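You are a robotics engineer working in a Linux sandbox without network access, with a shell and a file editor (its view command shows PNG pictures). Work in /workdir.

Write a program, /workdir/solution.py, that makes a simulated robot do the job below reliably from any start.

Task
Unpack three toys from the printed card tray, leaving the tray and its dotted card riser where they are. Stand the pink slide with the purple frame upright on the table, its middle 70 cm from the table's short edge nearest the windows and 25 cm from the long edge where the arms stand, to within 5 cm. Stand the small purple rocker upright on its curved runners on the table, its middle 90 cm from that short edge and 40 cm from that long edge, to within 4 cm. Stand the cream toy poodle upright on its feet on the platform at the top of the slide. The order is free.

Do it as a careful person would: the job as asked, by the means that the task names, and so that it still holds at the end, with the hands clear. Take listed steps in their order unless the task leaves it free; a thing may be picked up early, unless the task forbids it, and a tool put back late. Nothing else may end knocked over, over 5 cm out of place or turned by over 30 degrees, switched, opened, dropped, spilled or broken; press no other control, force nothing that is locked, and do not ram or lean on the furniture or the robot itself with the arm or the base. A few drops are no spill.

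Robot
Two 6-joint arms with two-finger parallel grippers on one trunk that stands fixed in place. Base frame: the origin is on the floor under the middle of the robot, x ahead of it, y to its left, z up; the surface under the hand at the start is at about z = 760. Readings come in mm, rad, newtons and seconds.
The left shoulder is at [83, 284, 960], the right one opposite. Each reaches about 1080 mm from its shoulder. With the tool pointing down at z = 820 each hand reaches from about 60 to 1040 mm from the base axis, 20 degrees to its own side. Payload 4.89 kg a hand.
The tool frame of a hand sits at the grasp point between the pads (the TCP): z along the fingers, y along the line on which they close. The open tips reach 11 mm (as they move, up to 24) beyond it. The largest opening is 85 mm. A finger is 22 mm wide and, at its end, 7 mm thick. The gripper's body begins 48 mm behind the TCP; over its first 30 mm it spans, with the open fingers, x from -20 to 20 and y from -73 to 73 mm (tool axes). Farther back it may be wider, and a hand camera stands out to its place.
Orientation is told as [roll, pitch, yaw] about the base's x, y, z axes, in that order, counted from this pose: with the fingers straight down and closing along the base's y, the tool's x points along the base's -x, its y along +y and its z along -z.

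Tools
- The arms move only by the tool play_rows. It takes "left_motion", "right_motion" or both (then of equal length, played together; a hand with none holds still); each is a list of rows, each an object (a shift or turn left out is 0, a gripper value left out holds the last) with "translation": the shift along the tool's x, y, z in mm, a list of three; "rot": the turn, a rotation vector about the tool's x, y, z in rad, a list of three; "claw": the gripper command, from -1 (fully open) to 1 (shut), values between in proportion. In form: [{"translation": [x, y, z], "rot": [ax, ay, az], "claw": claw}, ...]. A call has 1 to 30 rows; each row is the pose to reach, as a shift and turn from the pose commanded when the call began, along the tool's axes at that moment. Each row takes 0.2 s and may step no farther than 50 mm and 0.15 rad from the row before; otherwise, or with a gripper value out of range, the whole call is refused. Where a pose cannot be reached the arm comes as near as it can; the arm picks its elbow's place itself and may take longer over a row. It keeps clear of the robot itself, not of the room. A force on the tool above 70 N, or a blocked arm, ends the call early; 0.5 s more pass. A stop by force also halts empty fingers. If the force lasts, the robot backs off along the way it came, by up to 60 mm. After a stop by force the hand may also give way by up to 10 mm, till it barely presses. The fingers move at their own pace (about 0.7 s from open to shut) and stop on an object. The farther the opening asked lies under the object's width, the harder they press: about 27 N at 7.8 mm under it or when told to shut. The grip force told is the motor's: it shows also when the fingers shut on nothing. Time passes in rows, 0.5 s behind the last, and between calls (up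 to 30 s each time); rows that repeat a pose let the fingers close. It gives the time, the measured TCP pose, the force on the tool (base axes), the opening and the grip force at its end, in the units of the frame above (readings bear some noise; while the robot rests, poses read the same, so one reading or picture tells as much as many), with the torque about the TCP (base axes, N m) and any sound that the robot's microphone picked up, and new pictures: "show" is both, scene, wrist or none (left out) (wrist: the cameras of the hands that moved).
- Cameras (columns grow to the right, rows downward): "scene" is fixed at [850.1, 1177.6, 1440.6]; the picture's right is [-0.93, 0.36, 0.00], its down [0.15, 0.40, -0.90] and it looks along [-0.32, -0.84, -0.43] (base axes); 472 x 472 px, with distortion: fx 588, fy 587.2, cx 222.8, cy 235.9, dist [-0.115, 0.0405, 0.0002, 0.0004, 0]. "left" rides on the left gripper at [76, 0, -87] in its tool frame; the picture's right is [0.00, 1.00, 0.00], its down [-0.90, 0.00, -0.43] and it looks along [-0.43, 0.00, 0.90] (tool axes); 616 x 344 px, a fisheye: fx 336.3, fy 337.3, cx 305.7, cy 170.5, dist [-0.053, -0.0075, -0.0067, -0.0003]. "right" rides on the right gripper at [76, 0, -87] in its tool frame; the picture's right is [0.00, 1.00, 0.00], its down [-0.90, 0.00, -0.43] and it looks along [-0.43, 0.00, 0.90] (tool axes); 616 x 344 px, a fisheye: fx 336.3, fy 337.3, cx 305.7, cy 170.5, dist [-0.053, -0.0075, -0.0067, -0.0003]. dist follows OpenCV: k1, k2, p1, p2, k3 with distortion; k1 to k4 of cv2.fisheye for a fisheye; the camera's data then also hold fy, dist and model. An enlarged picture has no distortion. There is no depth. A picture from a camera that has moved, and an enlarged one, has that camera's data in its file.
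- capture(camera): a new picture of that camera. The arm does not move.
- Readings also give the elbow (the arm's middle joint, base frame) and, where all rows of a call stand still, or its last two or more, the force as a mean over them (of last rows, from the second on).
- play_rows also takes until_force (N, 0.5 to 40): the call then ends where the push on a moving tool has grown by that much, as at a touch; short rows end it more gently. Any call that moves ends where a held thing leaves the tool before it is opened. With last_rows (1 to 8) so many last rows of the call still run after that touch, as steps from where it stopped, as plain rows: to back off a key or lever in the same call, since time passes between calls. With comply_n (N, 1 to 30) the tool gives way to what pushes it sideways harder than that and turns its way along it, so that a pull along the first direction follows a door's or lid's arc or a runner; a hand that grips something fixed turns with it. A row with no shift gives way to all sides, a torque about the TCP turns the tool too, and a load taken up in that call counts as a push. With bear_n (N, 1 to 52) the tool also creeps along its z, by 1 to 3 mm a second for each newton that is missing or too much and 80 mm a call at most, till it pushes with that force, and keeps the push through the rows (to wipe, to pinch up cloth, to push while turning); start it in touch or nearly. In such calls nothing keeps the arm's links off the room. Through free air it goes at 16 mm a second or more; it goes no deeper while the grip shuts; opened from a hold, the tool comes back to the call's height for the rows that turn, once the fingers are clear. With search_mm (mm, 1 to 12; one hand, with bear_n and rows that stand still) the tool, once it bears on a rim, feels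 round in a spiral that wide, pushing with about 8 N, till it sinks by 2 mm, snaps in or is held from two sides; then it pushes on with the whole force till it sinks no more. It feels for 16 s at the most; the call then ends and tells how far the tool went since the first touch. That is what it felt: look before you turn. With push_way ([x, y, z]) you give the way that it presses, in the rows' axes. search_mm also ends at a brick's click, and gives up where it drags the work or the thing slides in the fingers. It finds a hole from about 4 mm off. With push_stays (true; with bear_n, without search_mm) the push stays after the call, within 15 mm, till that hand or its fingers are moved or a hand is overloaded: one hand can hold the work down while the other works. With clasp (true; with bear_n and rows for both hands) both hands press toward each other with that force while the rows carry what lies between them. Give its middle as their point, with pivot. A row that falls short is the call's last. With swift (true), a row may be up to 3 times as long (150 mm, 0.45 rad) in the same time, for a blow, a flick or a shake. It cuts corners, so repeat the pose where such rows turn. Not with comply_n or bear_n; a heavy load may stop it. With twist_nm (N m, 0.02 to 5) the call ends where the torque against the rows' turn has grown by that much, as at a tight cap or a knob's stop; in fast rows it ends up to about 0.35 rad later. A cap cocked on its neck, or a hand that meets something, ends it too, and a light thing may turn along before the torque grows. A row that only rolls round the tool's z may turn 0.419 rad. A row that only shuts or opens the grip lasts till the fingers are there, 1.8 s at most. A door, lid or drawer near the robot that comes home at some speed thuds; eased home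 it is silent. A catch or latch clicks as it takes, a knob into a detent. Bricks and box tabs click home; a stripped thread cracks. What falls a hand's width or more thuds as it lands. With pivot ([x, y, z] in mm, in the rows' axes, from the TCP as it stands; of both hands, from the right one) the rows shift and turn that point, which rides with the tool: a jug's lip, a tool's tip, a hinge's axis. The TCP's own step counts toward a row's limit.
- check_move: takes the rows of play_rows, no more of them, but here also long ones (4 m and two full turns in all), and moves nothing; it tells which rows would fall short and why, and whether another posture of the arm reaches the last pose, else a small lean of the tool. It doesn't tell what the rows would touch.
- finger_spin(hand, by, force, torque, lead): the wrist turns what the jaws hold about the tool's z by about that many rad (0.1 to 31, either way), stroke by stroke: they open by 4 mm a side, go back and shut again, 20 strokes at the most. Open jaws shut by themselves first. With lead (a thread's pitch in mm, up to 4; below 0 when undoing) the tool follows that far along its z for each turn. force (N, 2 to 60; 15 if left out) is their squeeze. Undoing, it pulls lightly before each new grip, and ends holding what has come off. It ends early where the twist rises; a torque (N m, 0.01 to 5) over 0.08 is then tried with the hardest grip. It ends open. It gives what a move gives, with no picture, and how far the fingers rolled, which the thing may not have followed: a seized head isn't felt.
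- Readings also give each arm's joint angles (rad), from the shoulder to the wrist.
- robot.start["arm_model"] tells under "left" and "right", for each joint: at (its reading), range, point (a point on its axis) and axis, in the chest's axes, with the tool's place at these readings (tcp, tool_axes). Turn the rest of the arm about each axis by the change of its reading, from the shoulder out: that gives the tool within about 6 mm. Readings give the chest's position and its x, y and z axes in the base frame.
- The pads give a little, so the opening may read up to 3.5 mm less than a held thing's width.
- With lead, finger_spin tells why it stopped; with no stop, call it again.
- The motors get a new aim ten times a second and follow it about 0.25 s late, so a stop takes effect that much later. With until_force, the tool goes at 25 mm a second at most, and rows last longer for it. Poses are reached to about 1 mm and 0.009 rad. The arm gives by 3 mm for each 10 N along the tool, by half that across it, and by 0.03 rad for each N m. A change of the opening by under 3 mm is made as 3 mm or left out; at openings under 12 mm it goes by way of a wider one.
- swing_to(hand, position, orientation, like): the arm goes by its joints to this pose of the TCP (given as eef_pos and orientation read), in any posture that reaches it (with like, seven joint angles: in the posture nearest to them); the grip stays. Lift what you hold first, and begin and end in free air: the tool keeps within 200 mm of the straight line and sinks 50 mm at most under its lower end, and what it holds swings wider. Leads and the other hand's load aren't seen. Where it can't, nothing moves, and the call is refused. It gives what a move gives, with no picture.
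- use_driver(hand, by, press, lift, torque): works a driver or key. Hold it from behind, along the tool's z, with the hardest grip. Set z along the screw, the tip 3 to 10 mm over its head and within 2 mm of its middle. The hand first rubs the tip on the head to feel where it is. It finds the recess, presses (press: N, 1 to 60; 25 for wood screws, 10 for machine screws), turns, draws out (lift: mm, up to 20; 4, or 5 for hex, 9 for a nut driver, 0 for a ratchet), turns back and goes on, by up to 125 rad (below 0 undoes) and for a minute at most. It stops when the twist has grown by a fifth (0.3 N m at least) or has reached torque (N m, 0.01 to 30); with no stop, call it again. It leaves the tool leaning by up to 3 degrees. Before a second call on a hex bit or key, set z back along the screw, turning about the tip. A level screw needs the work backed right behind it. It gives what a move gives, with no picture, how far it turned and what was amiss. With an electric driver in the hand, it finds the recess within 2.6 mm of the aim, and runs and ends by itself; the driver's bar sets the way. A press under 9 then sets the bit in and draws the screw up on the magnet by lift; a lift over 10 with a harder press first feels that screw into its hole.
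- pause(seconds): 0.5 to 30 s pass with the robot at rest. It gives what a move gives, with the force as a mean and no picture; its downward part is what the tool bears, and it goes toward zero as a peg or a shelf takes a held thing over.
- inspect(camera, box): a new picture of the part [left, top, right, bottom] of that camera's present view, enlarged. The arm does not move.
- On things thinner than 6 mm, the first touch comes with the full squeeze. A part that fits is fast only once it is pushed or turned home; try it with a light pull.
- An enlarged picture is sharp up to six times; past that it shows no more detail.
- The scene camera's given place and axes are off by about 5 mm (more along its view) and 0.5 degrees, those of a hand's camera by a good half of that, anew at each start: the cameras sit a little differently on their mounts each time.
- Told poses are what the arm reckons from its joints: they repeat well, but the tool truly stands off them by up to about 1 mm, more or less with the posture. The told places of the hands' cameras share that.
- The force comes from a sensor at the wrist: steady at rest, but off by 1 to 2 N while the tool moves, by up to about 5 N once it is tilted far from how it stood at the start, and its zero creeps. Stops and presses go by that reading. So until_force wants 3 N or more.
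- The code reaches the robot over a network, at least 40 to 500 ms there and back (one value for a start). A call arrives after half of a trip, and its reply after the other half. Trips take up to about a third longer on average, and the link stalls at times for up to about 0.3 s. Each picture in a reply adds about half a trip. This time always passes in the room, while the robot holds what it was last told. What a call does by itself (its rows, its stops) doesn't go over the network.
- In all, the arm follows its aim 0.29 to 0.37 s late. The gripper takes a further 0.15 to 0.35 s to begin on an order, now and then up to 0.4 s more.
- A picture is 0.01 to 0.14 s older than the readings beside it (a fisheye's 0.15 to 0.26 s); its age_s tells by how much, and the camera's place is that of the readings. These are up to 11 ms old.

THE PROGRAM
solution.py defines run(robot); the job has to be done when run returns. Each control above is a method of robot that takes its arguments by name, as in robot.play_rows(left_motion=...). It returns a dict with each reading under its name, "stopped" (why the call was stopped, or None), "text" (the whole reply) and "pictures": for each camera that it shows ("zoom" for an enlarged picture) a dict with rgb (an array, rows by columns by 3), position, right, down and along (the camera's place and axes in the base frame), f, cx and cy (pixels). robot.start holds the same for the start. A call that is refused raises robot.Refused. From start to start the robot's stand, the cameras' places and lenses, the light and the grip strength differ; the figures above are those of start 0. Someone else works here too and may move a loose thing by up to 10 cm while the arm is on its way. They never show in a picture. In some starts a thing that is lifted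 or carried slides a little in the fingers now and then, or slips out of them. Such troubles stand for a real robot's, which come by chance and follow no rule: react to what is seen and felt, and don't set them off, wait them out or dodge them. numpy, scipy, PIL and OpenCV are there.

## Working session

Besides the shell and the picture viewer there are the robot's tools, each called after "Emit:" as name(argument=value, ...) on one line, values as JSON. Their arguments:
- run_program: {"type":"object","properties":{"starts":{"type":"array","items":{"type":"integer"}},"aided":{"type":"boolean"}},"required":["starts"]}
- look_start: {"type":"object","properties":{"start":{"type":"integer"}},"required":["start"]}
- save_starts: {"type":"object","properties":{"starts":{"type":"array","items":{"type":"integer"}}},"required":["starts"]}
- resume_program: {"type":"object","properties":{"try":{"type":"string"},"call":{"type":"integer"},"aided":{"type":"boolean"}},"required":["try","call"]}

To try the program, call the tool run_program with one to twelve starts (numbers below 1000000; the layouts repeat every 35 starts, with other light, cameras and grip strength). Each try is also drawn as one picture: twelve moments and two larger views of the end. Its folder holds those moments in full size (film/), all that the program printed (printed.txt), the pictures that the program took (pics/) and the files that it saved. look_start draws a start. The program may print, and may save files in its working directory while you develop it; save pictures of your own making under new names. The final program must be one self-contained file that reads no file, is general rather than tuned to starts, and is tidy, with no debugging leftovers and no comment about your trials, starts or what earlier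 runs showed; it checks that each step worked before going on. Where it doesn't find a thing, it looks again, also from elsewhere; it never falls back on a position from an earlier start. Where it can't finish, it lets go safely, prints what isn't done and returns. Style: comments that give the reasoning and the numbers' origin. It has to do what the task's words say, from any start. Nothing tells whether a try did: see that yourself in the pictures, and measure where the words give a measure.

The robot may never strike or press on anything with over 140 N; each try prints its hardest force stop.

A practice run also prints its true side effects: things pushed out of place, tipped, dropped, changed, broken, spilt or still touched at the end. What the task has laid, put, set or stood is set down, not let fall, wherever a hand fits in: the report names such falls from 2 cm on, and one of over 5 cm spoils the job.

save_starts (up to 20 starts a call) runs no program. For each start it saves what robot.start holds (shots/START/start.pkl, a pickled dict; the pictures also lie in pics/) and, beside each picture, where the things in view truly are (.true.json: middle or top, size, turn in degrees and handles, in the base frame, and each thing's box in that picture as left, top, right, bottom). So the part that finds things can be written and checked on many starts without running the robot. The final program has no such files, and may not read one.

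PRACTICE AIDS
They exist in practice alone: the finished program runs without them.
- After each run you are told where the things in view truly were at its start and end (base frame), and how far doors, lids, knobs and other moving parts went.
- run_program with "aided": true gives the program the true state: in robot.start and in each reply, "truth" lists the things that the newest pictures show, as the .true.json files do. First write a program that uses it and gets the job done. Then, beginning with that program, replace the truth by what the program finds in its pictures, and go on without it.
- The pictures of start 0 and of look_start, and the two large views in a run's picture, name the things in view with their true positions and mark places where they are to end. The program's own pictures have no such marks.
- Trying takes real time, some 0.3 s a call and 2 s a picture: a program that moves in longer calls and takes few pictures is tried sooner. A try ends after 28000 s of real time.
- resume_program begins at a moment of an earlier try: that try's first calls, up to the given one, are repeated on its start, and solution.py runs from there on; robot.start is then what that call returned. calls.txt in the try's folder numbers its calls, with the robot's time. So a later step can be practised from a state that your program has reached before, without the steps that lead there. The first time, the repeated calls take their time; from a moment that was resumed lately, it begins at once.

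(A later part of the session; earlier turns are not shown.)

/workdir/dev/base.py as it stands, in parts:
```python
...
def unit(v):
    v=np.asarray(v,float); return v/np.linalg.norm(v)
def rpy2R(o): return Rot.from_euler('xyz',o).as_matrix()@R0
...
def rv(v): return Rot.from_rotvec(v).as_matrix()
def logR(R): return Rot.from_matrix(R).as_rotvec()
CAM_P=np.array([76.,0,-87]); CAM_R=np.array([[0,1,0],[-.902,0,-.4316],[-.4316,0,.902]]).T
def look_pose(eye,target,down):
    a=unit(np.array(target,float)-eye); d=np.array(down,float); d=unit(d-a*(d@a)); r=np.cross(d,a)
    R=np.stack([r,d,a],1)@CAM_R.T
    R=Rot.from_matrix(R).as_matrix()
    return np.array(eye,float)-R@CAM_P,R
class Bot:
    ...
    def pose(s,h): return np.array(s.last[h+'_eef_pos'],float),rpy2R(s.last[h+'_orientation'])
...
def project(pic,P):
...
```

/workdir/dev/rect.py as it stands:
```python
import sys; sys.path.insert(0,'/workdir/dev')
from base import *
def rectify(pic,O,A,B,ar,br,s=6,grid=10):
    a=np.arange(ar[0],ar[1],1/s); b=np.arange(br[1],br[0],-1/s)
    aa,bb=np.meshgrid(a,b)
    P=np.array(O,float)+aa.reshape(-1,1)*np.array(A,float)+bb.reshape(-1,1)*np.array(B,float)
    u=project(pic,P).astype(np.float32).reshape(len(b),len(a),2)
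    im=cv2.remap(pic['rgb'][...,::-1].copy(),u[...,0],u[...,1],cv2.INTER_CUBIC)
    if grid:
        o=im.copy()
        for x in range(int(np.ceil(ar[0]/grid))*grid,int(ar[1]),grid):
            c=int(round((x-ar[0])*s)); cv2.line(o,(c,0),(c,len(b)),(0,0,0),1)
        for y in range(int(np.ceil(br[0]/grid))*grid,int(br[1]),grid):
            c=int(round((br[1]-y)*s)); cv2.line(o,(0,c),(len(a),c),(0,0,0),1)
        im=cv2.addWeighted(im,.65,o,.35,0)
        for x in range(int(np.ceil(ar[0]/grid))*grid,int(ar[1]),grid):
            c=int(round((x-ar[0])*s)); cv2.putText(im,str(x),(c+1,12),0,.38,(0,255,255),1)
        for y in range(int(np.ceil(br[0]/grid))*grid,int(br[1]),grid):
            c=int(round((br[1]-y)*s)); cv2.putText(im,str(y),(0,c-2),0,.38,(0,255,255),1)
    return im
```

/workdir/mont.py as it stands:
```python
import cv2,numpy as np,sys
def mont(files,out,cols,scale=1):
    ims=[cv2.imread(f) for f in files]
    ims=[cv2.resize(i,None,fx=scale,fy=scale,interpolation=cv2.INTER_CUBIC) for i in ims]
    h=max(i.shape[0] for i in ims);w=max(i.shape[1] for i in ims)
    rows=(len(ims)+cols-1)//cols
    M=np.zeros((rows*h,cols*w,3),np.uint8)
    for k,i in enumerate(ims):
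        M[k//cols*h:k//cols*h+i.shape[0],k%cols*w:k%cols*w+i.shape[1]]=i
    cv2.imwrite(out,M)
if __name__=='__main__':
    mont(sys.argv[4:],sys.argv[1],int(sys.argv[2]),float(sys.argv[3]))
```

View /tmp/m1.png

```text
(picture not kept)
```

```bash
cd /workdir; ls . dev; cat >> dev/base.py <<'E'
MIR=np.diag([1.,-1,1])
BASE=np.array([60.,-420,960]); L1,L2,OFF,L3,L4=425.,392.2,134.,100.,242.
QLO=np.array([-2.967,-1.658,.035,-1.152,-2.967,-3.054]); QHI=np.array([2.967,1.955,2.862,4.765,2.967,3.054])
def fk(h,q):
    er=np.array([np.cos(q[0]),np.sin(q[0]),0]); et=np.array([-er[1],er[0],0]); up=np.array([0,0,1.])
    d=lambda a: np.sin(a)*er+np.cos(a)*up
    l=d(q[1]+q[2]-q[3]+np.pi/2)
    W=BASE+L1*d(q[1])+L2*d(q[1]+q[2])+OFF*et+L3*l
    n=np.cross(et,l)
    z=rv(-l*(q[4]-np.pi/2))@n
    x=rv(z*q[5])@(-l)
    R=np.stack([x,np.cross(z,x),z],1); p=W+L4*z
    return (MIR@p,MIR@R@MIR) if h=='left' else (p,R)
def ik(h,p,R):
    if h=='left': p,R=MIR@p,MIR@R@MIR
    z=R[:,2]; W=p-L4*z-BASE; r=np.hypot(W[0],W[1])
    if r<OFF: return None
    q0=np.arctan2(W[1],W[0])-np.arcsin(OFF/r)
    er=np.array([np.cos(q0),np.sin(q0),0]); et=np.array([-er[1],er[0],0])
    l=unit(np.cross(z,et)); V=W-L3*l; a,b=V@er,V[2]
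    c=(a*a+b*b-L1*L1-L2*L2)/(2*L1*L2)
    if abs(c)>1: return None
    q2=np.arccos(c); q1=np.arctan2(a,b)-np.arctan2(L2*np.sin(q2),L1+L2*c)
    al=(np.arctan2(l@er,l[2])+np.pi/2)%(2*np.pi)-np.pi/2
    q3=q1+q2+np.pi/2-al
    n=np.cross(et,l); q4=np.pi/2+np.arctan2(np.cross(n,z)@-l,n@z)
    q5=np.arctan2(np.cross(-l,R[:,0])@z,-l@R[:,0])
    return np.array([q0,q1,q2,q3,q4,q5])
def joints(r,h): return np.delete(np.array(r[h+'_joint angles']),2)
def play(b,h,poses,claw=None,hold=1,**kw):
    poses=list(poses)+[poses[-1]]*hold
    for i in range(0,len(poses),30):
        p0,Ra=b.pose(h)
        rows=[{'translation':list(Ra.T@(p-p0)),'rot':list(logR(Ra.T@R))} for p,R in poses[i:i+30]]
        if claw is not None:
            for r in rows: r['claw']=claw
        b.last=b.r.play_rows(**{h+'_motion':rows},**kw)
        for l in b.last['text'].split('\n'):
            if 'reach' in l or 'stop' in l: print('!!',l)
        if b.last['stopped']: print('stopped',b.last['stopped']); break
    return b.last
def jmove(b,h,p,R,**kw):
    pa,Ra=b.pose(h); qa=ik(h,pa,Ra); qb=ik(h,np.array(p,float),R)
    for n in range(1,200):
        P=[fk(h,qa+(qb-qa)*k/n) for k in range(n+1)]
        if all(np.linalg.norm(u[0]-v[0])<44 and np.linalg.norm(logR(u[1].T@v[1]))<.125 for u,v in zip(P,P[1:])): break
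    P=P[1:]
    for i in range(0,n,20): 
        play(b,h,P[i:i+20],**kw)
    return b.last
def grip(b,h,w,n=1):
    b.last=b.r.play_rows(**{h+'_motion':[{'claw':float(np.clip(1-2*w/85,-1,1))}]*n}); return b.last
def zoom_at(b,h,t,rad):
    p,R=b.pose(h); pic=dict(b.r.start['pictures'][h]); C=R@CAM_R
    pic.update(position=p+R@CAM_P,right=C[:,0],down=C[:,1],along=C[:,2])
    u=project(pic,np.array(t,float))[0]; w=min(171,rad/np.linalg.norm(np.array(t)-pic['position'])*pic['f'])
    u=np.clip(u,[w,w],[615-w,343-w])
    r=b.r.inspect(camera=h,box=[int(x) for x in (u[0]-w,u[1]-w,u[0]+w,u[1]+w)])
    z=r['pictures']['zoom']; z['truth']=r.get('truth'); z['tcp']=(p,R); z['width']=b.last[h+'_width']; return z
E
python3 - <<'E'
import sys; sys.path.insert(0,'/workdir/dev')
from base import *
for s in range(0,8):
    d=pickle.load(open(f'shots/{s}/start.pkl','rb'))
    for h in ('left','right'):
        q=joints(d,h); p,R=fk(h,q)
        print(h,np.round(p-d[h+'_eef_pos'],1),np.round(logR(R.T@rpy2R(d[h+'_orientation'])),3),np.round(ik(h,p,R)-q,3))
for q,p,o in [([0.503, 0.435, 1.473, 1.169, 1.552, 0.581],[396.7, 77.0, 970.3],[0.448, 0.605, 0.23])]:
    P,R=fk('left',q); print(P-p,logR(R.T@rpy2R(o)))
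E
grep -E "left_(eef|orient|joint)" runs/003_start0/printed.txt
```

```text
.:
dev
mont.py
pics
runs
shots
solution.py
start0
tab.py

dev:
base.py
ex1.py
rect.py
left [ 0.4  0.4 -0.2] [ 0.    -0.001 -0.   ] [-0.  0. -0. -0.  0.  0.]
right [ 0.4 -0.4  0.1] [-0.  0.  0.] [-0. -0.  0.  0.  0. -0.]
left [0.1 0.5 0. ] [ 0.    -0.001  0.002] [ 0. -0.  0.  0.  0.  0.]
right [0.  0.7 0.5] [-0.001  0.001  0.002] [-0. -0.  0.  0.  0.  0.]
left [-0.  -0.3 -0.8] [ 0.  0. -0.] [-0.  0.  0.  0.  0. -0.]
right [ 0.3 -0.1 -0.1] [-0.     0.     0.001] [0. 0. 0. 0. 0. 0.]
left [-0.1 -0.1 -0.4] [-0.    -0.002 -0.   ] [-0.  0.  0.  0.  0. -0.]
right [-0.   0.5  0.7] [-0.     0.     0.002] [-0.  0.  0.  0.  0. -0.]
left [ 0.4 -0.1  0.6] [0.001 0.002 0.   ] [0. 0. 0. 0. 0. 0.]
right [-0.3  0.4  0.4] [-0.  0.  0.] [-0.  0. -0.  0.  0. -0.]
left [ 0.5  0.4 -0.1] [-0.     0.001 -0.   ] [-0. -0.  0.  0.  0. -0.]
right [ 0.4 -0.4 -0.2] [-0.  0.  0.] [ 0.  0.  0.  0.  0. -0.]
left [ 0.2 -0.1 -0.3] [ 0.  0. -0.] [-0.  0. -0. -0.  0. -0.]
right [0.3 0.4 0.8] [-0.     0.002  0.   ] [ 0. -0. -0. -0.  0.  0.]
left [0.5 0.7 0.6] [0.    0.002 0.002] [-0. -0.  0.  0.  0.  0.]
right [ 0.6 -0.1  0.9] [-0.     0.002 -0.   ] [ 0. -0.  0.  0.  0. -0.]
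[-0.32667032 -0.20902021 -0.83521529] [ 0.00384344 -0.00166572 -0.00184566]
left_eef_pos: [360.0, 149.8, 988.9]
left_orientation: [0.002, 0.445, -0.005]
left_joint angles: [0.312, 0.023, 0.0, 1.902, 1.497, 1.442, 0.279]
left_eef_pos: [329.9, 289.6, 941.5]
left_orientation: [0.0, 1.075, 1.578]
left_joint angles: [-0.796, -0.319, 0.0, 2.508, 1.271, 0.902, 0.442]
left_eef_pos: [476.7, 150.1, 941.8]
left_orientation: [0.001, 1.1, -0.002]
left_joint angles: [0.208, 0.677, 0.0, 1.288, 0.874, 1.388, 0.094]
left_eef_pos: [396.7, 77.0, 970.3]
left_orientation: [0.448, 0.605, 0.23]
left_joint angles: [0.503, 0.435, 0.0, 1.473, 1.169, 1.552, 0.581]
```

```bash
cd /workdir; cat > dev/ex2.py <<'E'
def frame(yaw):
    X=np.array([np.cos(np.radians(yaw)),np.sin(np.radians(yaw)),0]); return X,np.array([-X[1],X[0],0])
def toolR(z,x): z=unit(z); x=unit(x-z*(z@x)); return np.stack([x,np.cross(z,x),z],1)
def line(b,h,p,R=None,step=20,**kw):
    pa,Ra=b.pose(h); R=Ra if R is None else R; w=logR(Ra.T@R)
    n=max(1,int(np.ceil(max(np.linalg.norm(p-pa)/step,np.linalg.norm(w)/.1))))
    return play(b,h,[(pa+(p-pa)*k/n,Ra@rv(w*k/n)) for k in range(1,n+1)],**kw)
def st(b,h,tag):
    r=b.last; print(tag,r['clock'],r[h+'_eef_pos'],r[h+'_orientation'],'F',r[h+'_wrist_force'],r[h+'_torque'],'w',r[h+'_width'],r[h+'_grip_force'],r['stopped'])
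def run(robot):
    b=Bot(robot); out=[]; up=np.array([0,0,1.]); h='right'
    # the gripper seen by the other hand
    jmove(b,'right',[520,-80,1000],rpy2R([0,0,0]))
    p,R=look_pose(np.array([520,190,1050.]),[520,-80,1050],[0,0,1]); 
    p,R=look_pose(np.array([520,190,1110.]),[520,-80,1050],[0,0,1]); print(p,ik('left',p,R))
    jmove(b,'left',p,R)
    for yaw,ws in ((0,[85]),(np.pi/2,[85,50,20,0])):
        jmove(b,'right',[520,-80,1000],rpy2R([0,0,yaw]))
        for w in ws:
            grip(b,'right',w,4); z=zoom_at(b,'left',[520,-80,1060],110); z['other']=b.pose('right'); z['ow']=b.last['right_width']; out.append((f'g{yaw:.0f}_{w}',z)); st(b,h,'grip')
    grip(b,'right',85)
    jmove(b,'left',[400,560,1100],rpy2R([0,0,0]))
    X,Z=frame(72); Y=-up
    O=np.array([388,148,794.])-69*Z; Ro=np.stack([X,Y,Z],1)
    th=np.radians(30)
    Rg=toolR(np.array([0,np.cos(th),-np.sin(th)]),np.array([0,0,1.])); pg=np.array([64,-33,62.])
    P,R=O+Ro@pg,Ro@Rg
    jmove(b,h,P-R[:,2]*80+up*40,R); st(b,h,'above')
    line(b,h,P-R[:,2]*80); out.append(('pre',zoom_at(b,h,O+Ro@[0,0,69],130)))
    line(b,h,P,step=10,until_force=8); st(b,h,'at')
    b.last=robot.pause(seconds=.5); st(b,h,'at')
    grip(b,h,0); st(b,h,'shut'); out.append(('shut',zoom_at(b,h,P,200)))
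    line(b,h,P+up*100); b.last=robot.pause(seconds=.5); st(b,h,'lift'); out.append(('lift',zoom_at(b,h,P+up*100,200)))
    Rn=np.stack([X,Z,up],1); On=np.array([500,-200,760.])
    P,R=On+Rn@pg,Rn@Rg
    jmove(b,h,P+up*60,R); b.last=robot.pause(seconds=.5); st(b,h,'over');  out.append(('over',zoom_at(b,h,P+up*60,200)))
    line(b,h,P+up*10); line(b,h,P-up*6,step=2,until_force=4); st(b,h,'down')
    grip(b,h,85); line(b,h,P-R[:,2]*80); st(b,h,'away')
    c=On+up*69
    line(b,h,P-R[:,2]*80+up*100)
    for az,el in [(0,90),(-18,35),(-18,55),(30,40),(72,40),(72,60),(-60,40),(-108,40),(-108,60),(162,65)]:
        a,e=np.radians(az),np.radians(el); d=np.array([np.cos(a)*np.cos(e),np.sin(a)*np.cos(e),np.sin(e)])
        dn=np.array([np.cos(a),np.sin(a),0]) if el==90 else (-up if az!=162 else up)
        p,R=look_pose(c+d*330,c,dn); R2=R@rv(np.array([0,0,0.]))
        p,R=look_pose(c+d*330,c+(R@CAM_R)[:,1]*50,dn)
        q=ik(h,p,R); print(az,el,q)
        if q is None or (q<QLO).any() or (q>QHI).any(): continue
        jmove(b,h,p,R); out.append((f's{az}_{el}',zoom_at(b,h,c,115)))
    print([t for t in out[-1][1]['truth']])
    pickle.dump(out,open('views.pkl','wb'))
E
cat dev/base.py dev/ex2.py > solution.py; python3 - <<'E'
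import sys; sys.path.insert(0,'/workdir/dev')
from base import *
for dn in ([0,0,1],[0,0,-1]):
    p,R=look_pose(np.array([520,190,1110.]),[520,-80,1050],dn); print(p,ik('left',p,R))
E
```

```text
[ 520.           74.64197355 1116.12582506] [ 0.0451474  -0.01168888  1.9075861   1.95339374  0.66626126 -1.49770809]
[ 520.           88.09366665 1055.5932061 ] [-0.08310239  0.64472169  1.66785897 -0.48492251  0.24207303 -1.21720231]
```

Emit:
run_program(starts=[0], aided=true)

```text
start 0: the program ran to its end; ended at 86 s after 50 calls; force stops 0; side effects: none; picture: runs/004_start0/film.png
truly, at the start (base frame, mm): toy rocker middle [260.0, 120.0, 809.0], turned 72.0 degrees; marble table centre top [680.0, 110.0, 760.0], turned 90.0 degrees; toy slide middle [388.0, 148.0, 794.0], turned 72.0 degrees; marble table window end top [600.0, -430.0, 760.0], turned 90.0 degrees; toy poodle middle [278.0, 186.0, 811.0], turned -80.0 degrees; slide platform top [390.0, 211.0, 794.0], turned 72.0 degrees; cut plastic tie middle [429.0, 374.0, 765.0], turned 90.0 degrees; cut plastic tie middle [418.0, 347.0, 765.0], turned 90.0 degrees; cut plastic tie middle [423.0, 409.0, 765.0], turned 90.0 degrees; tray side flap middle [450.0, 500.0, 792.0], turned to 41.0 degrees (shut 0.0, open 85.0); cut plastic tie middle [443.0, 440.0, 765.0], turned 90.0 degrees; tray front tab middle [573.0, 452.0, 774.0], turned to 38.0 degrees (shut 0.0, open 85.0); tray front flap middle [513.0, 219.0, 771.0], turned to 14.0 degrees (shut 0.0, open 85.0); cut plastic tie middle [349.0, 420.0, 765.0], turned 90.0 degrees; printed card tray middle [377.0, 253.0, 808.0], turned 72.0 degrees; tray corner tab middle [314.0, 524.0, 817.0], turned to 30.0 degrees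 (shut 0.0, open 85.0)
truly, at the end (base frame, mm): toy rocker middle [260.0, 120.0, 809.0], turned 72.0 degrees; marble table centre top [680.0, 110.0, 760.0], turned 90.0 degrees; toy slide middle [489.0, -187.0, 829.0], turned 62.0 degrees; marble table window end top [600.0, -430.0, 760.0], turned 90.0 degrees; toy poodle middle [278.0, 186.0, 811.0], turned -80.0 degrees; slide platform top [518.0, -134.0, 847.0], turned 62.0 degrees; tray corner tab middle [314.0, 524.0, 817.0], turned to 30.0 degrees (shut 0.0, open 85.0); tray side flap middle [450.0, 500.0, 792.0], turned to 41.0 degrees (shut 0.0, open 85.0); cut plastic tie middle [443.0, 440.0, 765.0], turned 90.0 degrees; cut plastic tie middle [423.0, 409.0, 765.0], turned 90.0 degrees; cut plastic tie middle [349.0, 420.0, 765.0], turned 90.0 degrees; tray front tab middle [573.0, 452.0, 774.0], turned to 38.0 degrees (shut 0.0, open 85.0); cut plastic tie middle [429.0, 374.0, 765.0], turned 90.0 degrees; blue dress doll head middle [623.0, -400.0, 774.0], turned to 0.9 degrees (shut 0.0, open 50.0); cut plastic tie middle [511.0, 371.0, 765.0], turned 90.0 degrees; cut plastic tie middle [418.0, 347.0, 765.0], turned 90.0 degrees
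truly, parts that move: tray side flap turns from 0 (shut) to 85 (open) degrees: 41 at the start, 41 to 41 on the way, 41 at the end; tray front tab turns from 0 (shut) to 85 (open) degrees: 38 at the start, 38 to 38 on the way, 38 at the end; tray front flap turns from 0 (shut) to 85 (open) degrees: 14 at the start, 14 to 14 on the way, 14 at the end; tray corner tab turns from 0 (shut) to 85 (open) degrees: 30 at the start, 30 to 30 on the way, 30 at the end; blue dress doll head turns from 0 (shut) to 50 (open) degrees: 0.9 at the start, 0.9 to 0.9 on the way, 0.9 at the end; blue dress doll left arm turns from 0 (shut) to 170 (open) degrees: -18.9 at the start, -18.9 to -18.9 on the way, -18.9 at the end; blue dress doll left hair lock turns from 0 (shut) to 80 (open) degrees: 0 at the start, 0 to 0 on the way, 0 at the end; blue dress doll left hair lock end turns from 0 (shut) to 130 (open) degrees: -0 at the start, -0 to -0 on the way, -0 at the end
0.66319039 -0.29759657  2.30793602  1.65933479  0.8137747   1.08095727]
162 65 [ 0.28950077 -0.15344459  1.98040381  1.94279112  1.6503186   0.59904684]
[{'name': 'toy rocker', 'centre': [260.0, 120.0, 809.0], 'size': [76.0, 35.0, 45.0], 'yaw': 72.0, 'tilt': 89, 'foot_top_z': [791.0, 828.0]}, {'name': 'marble table centre', 'top': [680.0, 110.0, 760.0], 'size': [320.0, 220.0], 'yaw': 90.0}, {'name': 'toy slide', 'centre': [489.0, -187.0, 829.0], 'size': [201.0, 63.0, 138.0], 'yaw': 62.0, 'tilt': 0, 'foot_top_z': [760.0, 898.0]}, {'name': 'marble table window end', 'top': [600.0, -430.0, 760.0], 'size': [720.0, 520.0], 'yaw': 90.0}, {'name': 'toy poodle', 'centre': [278.0, 186.0, 811.0], 'size': [46.0, 23.0, 38.0], 'yaw': -80.0, 'tilt': 0, 'foot_top_z': [792.0, 830.0]}, {'name': 'slide platform', 'top': [518.0, -134.0,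 847.0], 'size': [50.0, 48.0], 'yaw': 62.0}, {'name': 'tray corner tab', 'centre': [314.0, 524.0, 817.0], 'moves': 'turns', 'axis': [0.0, 0.0, 1.0], 'pivot': [317.0, 514.0, 760.0], 'now': 30.0, 'shut_open': [0.0, 85.0]}, {'name': 'tray side flap', 'centre': [450.0, 500.0, 792.0], 'moves': 'turns', 'axis': [-0.95, 0.3, 0.0], 'pivot': [578.0, 432.0, 763.0], 'now': 41.0, 'shut_open': [0.0, 85.0]}, {'name': 'cut plastic tie', 'centre': [443.0, 440.0, 765.0], 'size': [25.0, 69.0, 5.0], 'yaw': 90.0, 'tilt': 0, 'foot_top_z': [762.0, 768.0]}, {'name': 'cut plastic tie', 'centre': [423.0, 409.0, 765.0], 'size': [24.0, 80.0, 5.0], 'yaw': 90.0, 'tilt': 0, 'foot_top_z': [762.0, 768.0]}, {'name': 'cut plastic tie', 'centre': [349.0, 420.0, 765.0], 'size': [71.0, 20.0, 6.0], 'yaw': 90.0, 'tilt': 0, 'foot_top_z': [762.0, 767.0]}, {'name': 'tray front tab', 'centre': [573.0, 452.0, 774.0], 'moves': 'turns', 'axis': [0.23, -0.07, 0.97], 'pivot': [577.0, 432.0, 761.0], 'now': 38.0, 'shut_open': [0.0, 85.0]}, {'name': 'cut plastic tie', 'centre': [429.0, 374.0, 765.0], 'size': [27.0, 99.0, 6.0], 'yaw': 90.0, 'tilt': 0, 'foot_top_z': [762.0, 768.0]}, {'name': 'blue dress doll head', 'centre': [623.0, -400.0, 774.0], 'moves': 'turns', 'axis': [-1.0, 0.0, 0.03], 'pivot': [636.0, -400.0, 774.0], 'now': 0.9, 'shut_open': [0.0, 50.0]}, {'name': 'cut plastic tie', 'centre': [418.0, 347.0, 765.0], 'size': [23.0, 85.0, 6.0], 'yaw': 90.0, 'tilt': 0, 'foot_top_z': [762.0, 768.0]}, {'name': 'blue dress doll left hair lock', 'centre': [643.0, -386.0, 762.0], 'moves': 'turns', 'axis': [-0.03, 0.0, -1.0], 'pivot': [632.0, -400.0, 763.0], 'now': 0.0, 'shut_open': [0.0, 80.0]}]
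```

```bash
cd /workdir; cut -c1-220 runs/004_start0/printed.txt | head -40; cat > dev/dump.py <<'E'
import pickle,cv2,sys,os,glob
for f in glob.glob('/tmp/v/*'): os.remove(f)
os.makedirs('/tmp/v',exist_ok=True)
v=pickle.load(open(sys.argv[1],'rb'))
for n,p in v: cv2.imwrite(f'/tmp/v/{n}.png',p['rgb'][...,::-1])
print([n for n,p in v])
E
python3 dev/dump.py runs/004_start0/views.pkl; cd /tmp/v; python3 /workdir/mont.py /tmp/m1.png 3 .8 g0_85.png g2_{85,50,20,0}.png pre.png shut.png lift.png over.png; python3 /workdir/mont.py /tmp/m2.png 4 .75 s[0-9-]*.png
```

```text
[ 520.           74.64197355 1116.12582506] [ 0.0451474  -0.01168888  1.9075861   1.95339374  0.66626126 -1.49770809]
grip 8.7 [520.1, -80.0, 1000.2] [0.0, 0.0, -0.002] F [-0.2, -0.2, 0.0] [0.04, -0.03, 0.02] w 85.2 0.1 None
grip 14.2 [520.0, -80.1, 999.7] [0.001, 0.0, 1.572] F [0.1, 0.1, 0.3] [-0.02, 0.01, 0.02] w 85.2 0.0 None
grip 16.7 [520.0, -80.1, 999.7] [0.001, 0.0, 1.572] F [0.0, -0.2, 0.2] [0.03, 0.0, 0.01] w 50.4 0.1 None
grip 19.3 [520.0, -80.0, 999.7] [0.001, 0.0, 1.572] F [0.0, 0.3, 0.4] [-0.03, -0.01, 0.01] w 20.4 0.1 None
grip 21.6 [520.0, -80.1, 999.7] [0.001, 0.0, 1.572] F [-0.2, -0.2, 0.0] [0.04, -0.03, 0.01] w 0.0 19.8 None
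above 32.4 [375.2, 218.4, 936.4] [0.0, -0.524, -0.307] F [0.1, 1.5, -0.7] [-0.16, 0.0, -0.1] w 85.2 0.1 None
at 38.5 [414.4, 206.4, 827.5] [0.0, -0.522, -0.307] F [0.3, 1.7, -0.4] [-0.19, 0.05, -0.11] w 85.2 0.1 None
at 39.6 [414.3, 206.4, 827.6] [0.0, -0.522, -0.307] F [0.4, 1.3, -0.7] [-0.15, 0.04, -0.09] w 85.2 0.1 None
shut 41.9 [414.3, 206.5, 827.8] [0.002, -0.526, -0.308] F [0.6, 0.9, 2.3] [-0.13, 0.03, -0.07] w 65.2 26.2 None
lift 45.4 [414.3, 206.6, 926.7] [0.002, -0.524, -0.307] F [0.2, 1.4, -1.9] [-0.15, -0.03, -0.12] w 65.2 26.8 None
over 51.0 [549.9, -149.6, 882.7] [-0.002, 1.042, -0.325] F [0.5, -2.4, 2.9] [0.01, -0.37, -0.24] w 63.6 22.3 None
!! stopped in row 8 (right hand): the force on the tool changed by as much as was asked; the commanded pose now lies on the row's line, as far along as the tool got
stopped stopped in row 8 (right hand): the force on the tool changed by as much as was asked; the commanded pose now lies on the row's line, as far along as the tool got
down 55.2 [552.1, -148.7, 821.3] [-0.028, 1.047, -0.344] F [0.7, -2.2, 4.6] [-0.2, -0.27, -0.2] w 63.6 22.8 stopped in row 8 (right hand): the force on the tool changed by as much as was asked; the commanded pose now lie
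away 58.7 [617.1, -170.5, 861.7] [-0.002, 1.047, -0.321] F [0.3, -2.5, 3.5] [0.01, -0.36, -0.25] w 85.2 0.0 None
0 90 [0.15027071 0.24004863 1.48137635 1.42864053 1.52712365 0.1438303 ]
-18 35 None
-18 55 [-0.03169673  0.86043575  0.77320823  0.74656255  1.34949186  0.17698452]
30 40 None
72 40 [ 0.67068054  1.21379294  0.32538706  0.44044301  2.10466616 -0.25418777]
72 60 [ 0.60090147  0.72983846  0.96107582  0.98721047  2.03265748 -0.48352015]
-60 40 [-0.42492713  0.65539972  1.38216113  0.94905029  1.00466779  0.27374992]
-108 40 [-0.9204776  -0.01856621  2.35904161  1.410936    0.71334497  0.51389671]
-108 60 [-0.66319039 -0.29759657  2.30793602  1.65933479  0.8137747   1.08095727]
162 65 [ 0.28950077 -0.15344459  1.98040381  1.94279112  1.6503186   0.59904684]
[{'name': 'toy rocker', 'centre': [260.0, 120.0, 809.0], 'size': [76.0, 35.0, 45.0], 'yaw': 72.0, 'tilt': 89, 'foot_top_z': [791.0, 828.0]}, {'name': 'marble table centre', 'top': [680.0, 110.0, 760.0], 'size': [320.0, 2
['g0_85', 'g2_85', 'g2_50', 'g2_20', 'g2_0', 'pre', 'shut', 'lift', 'over', 's0_90', 's-18_55', 's72_40', 's72_60', 's-60_40', 's-108_40', 's-108_60', 's162_65']
```

View /tmp/m1.png

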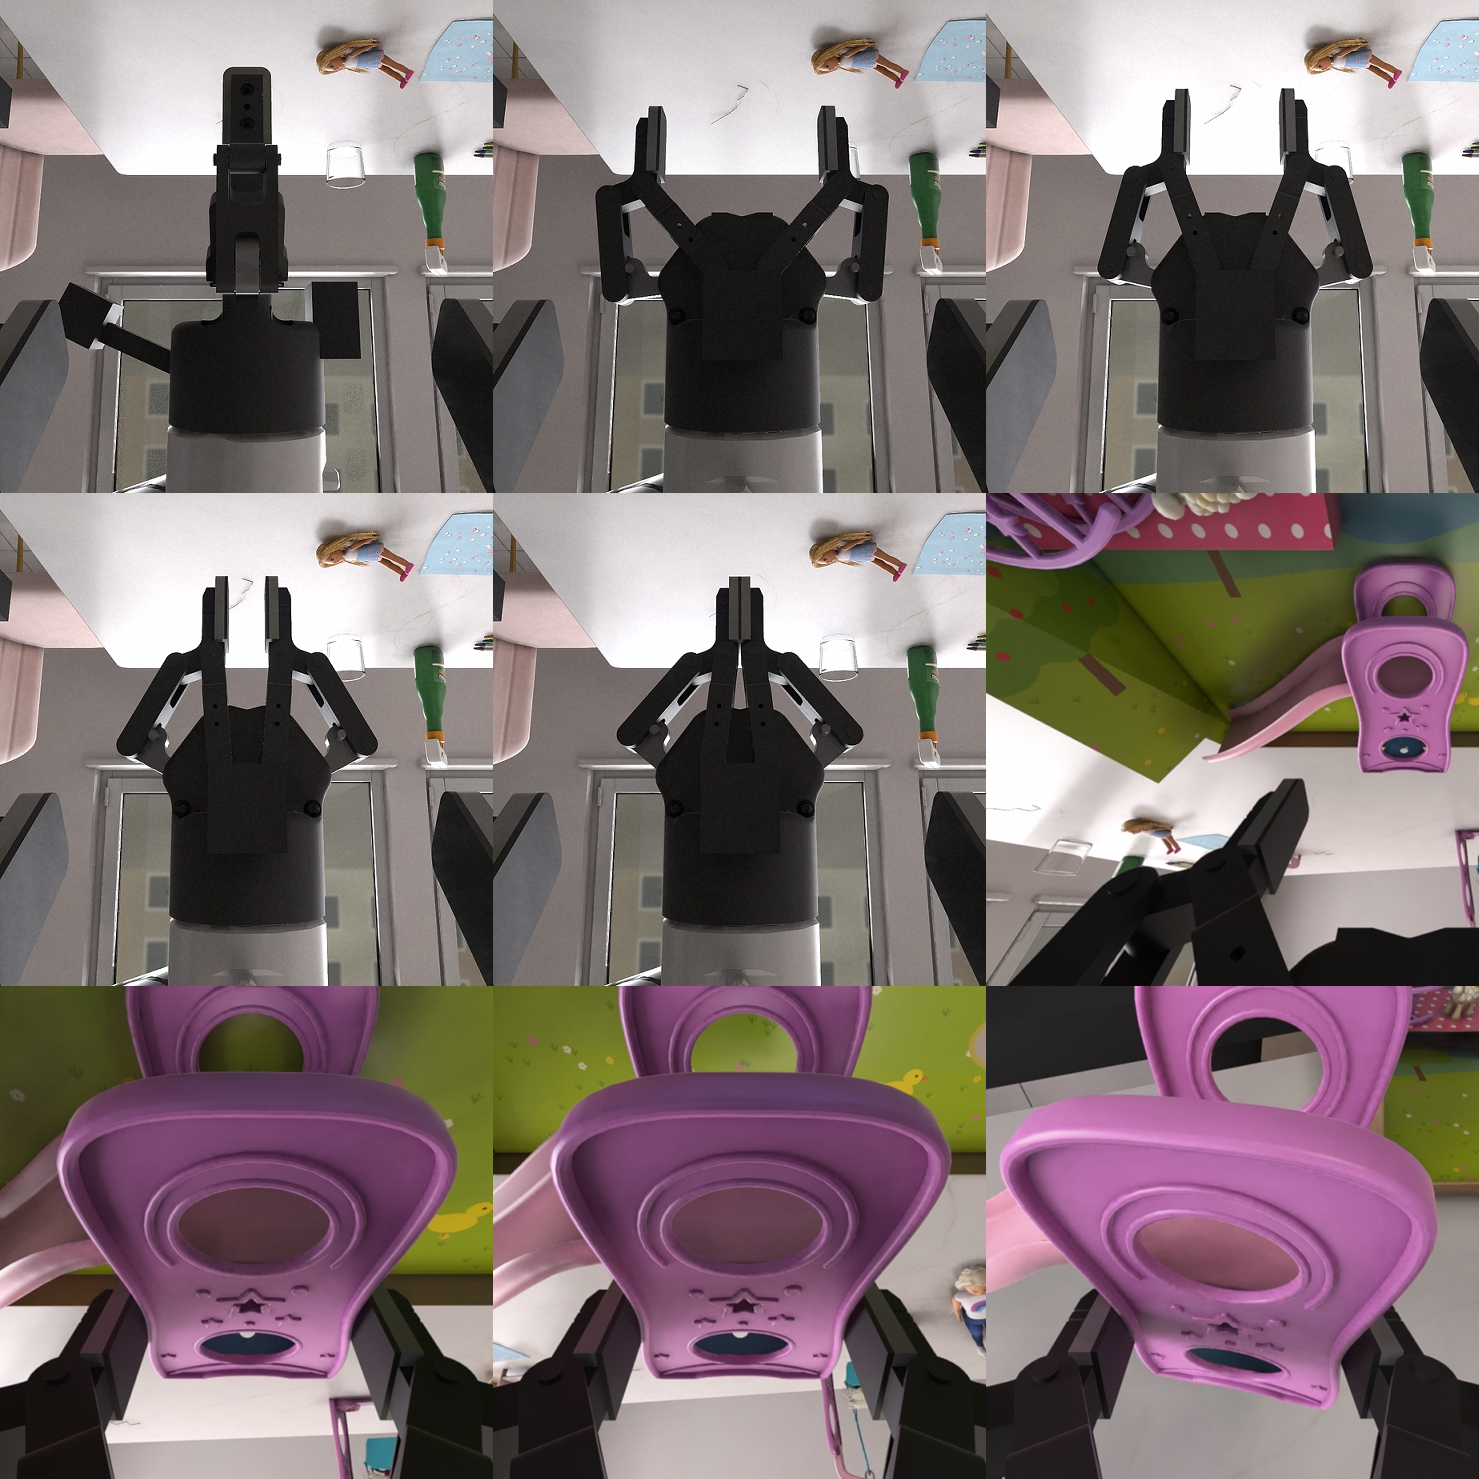

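View /tmp/m2.png

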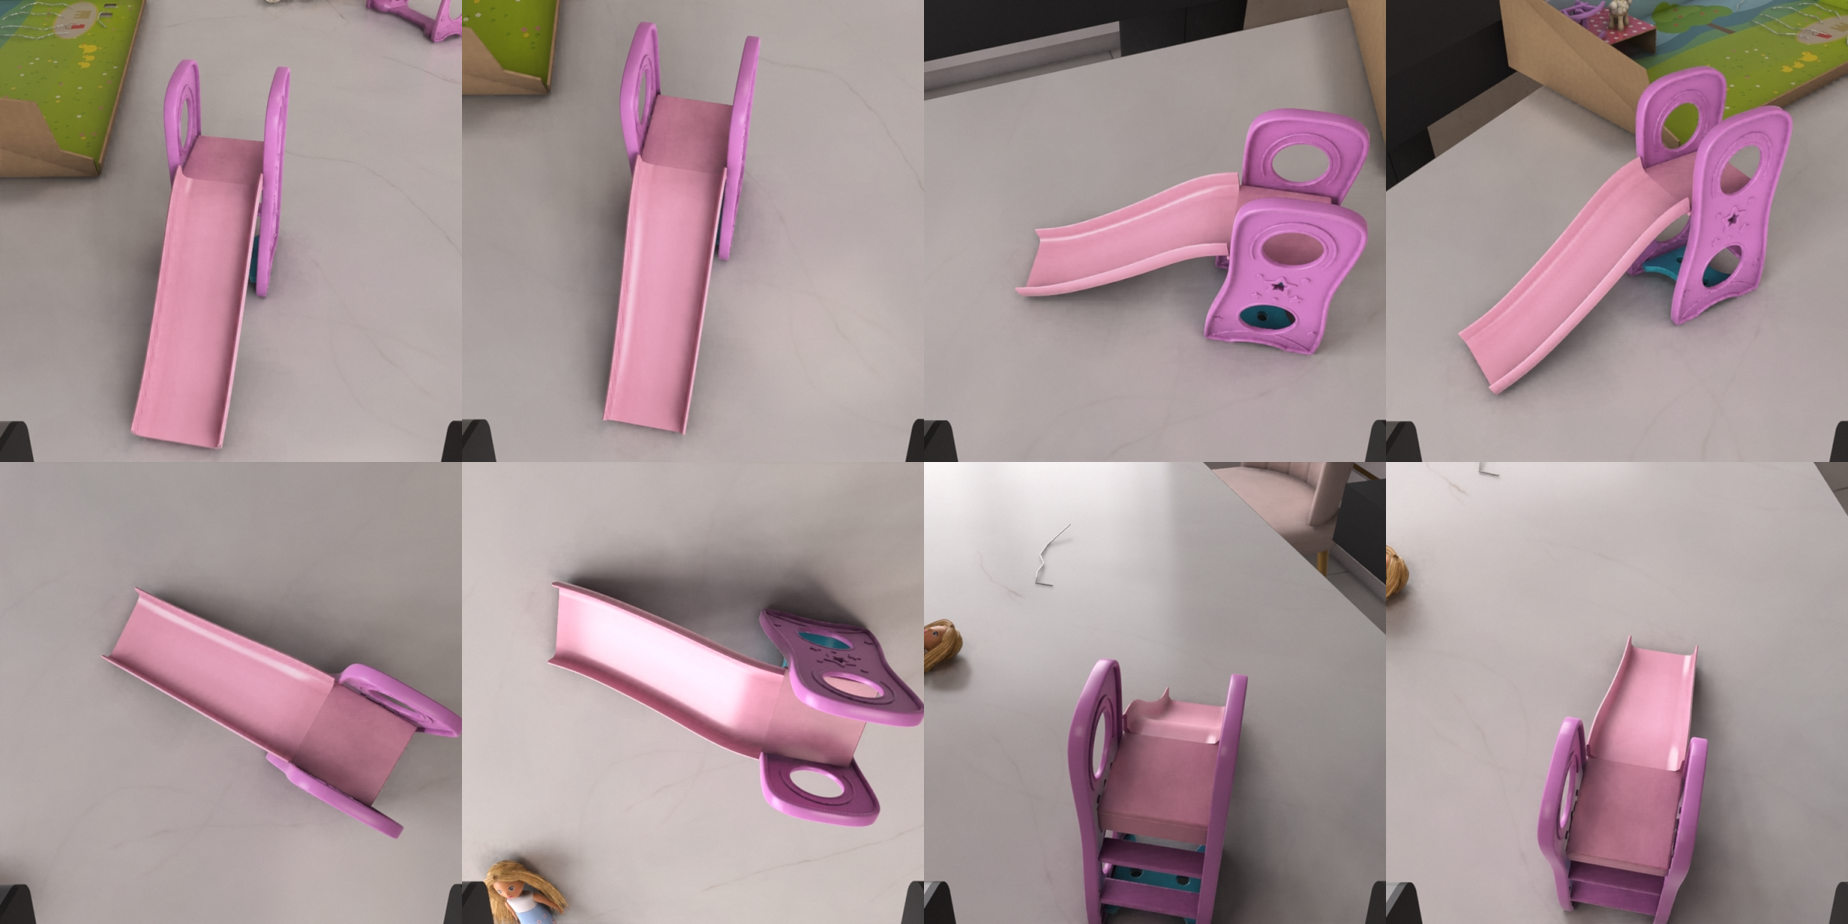

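```bash
cd /workdir
python3 - <<'E'
import sys; sys.path.insert(0,'/workdir/dev')
from rect import *
v=dict(pickle.load(open('runs/003_start0/views.pkl','rb')))
X=np.array([np.cos(np.radians(72)),np.sin(np.radians(72)),0]);Z=np.array([-X[1],X[0],0])
O=np.array([260,120,825.])-22.5*Z
a=rectify(v['top_rocker'],O,X,Z,(-45,45),(-8,55),9,5)
O=np.array([278,186,792.]); Xp=np.array([np.cos(np.radians(100)),np.sin(np.radians(100)),0])
b=rectify(v['b_poodle'],O,Xp,[0,0,1],(-35,35),(-13,50),9,5)
g=dict(pickle.load(open('runs/004_start0/views.pkl','rb')))
G=[]
for n,ax in (('g0_85',0),('g2_85',1),('g2_20',1)):
    p,R=g[n]['other']; im=g[n]; im['rgb']=(255*(im['rgb']/255.)**.5).astype(np.uint8)
    G.append(rectify(im,p,R[:,ax],R[:,2],(-100,100) if ax==0 else (-80,80),(-170,30),2.77,10))
G=np.hstack(G); T=np.hstack([a,b]); w=min(G.shape[1],T.shape[1])
cv2.imwrite('/tmp/m1.png',np.vstack([T[:,:w],G[:,:w]]))
E
```

```text
(no output)
```

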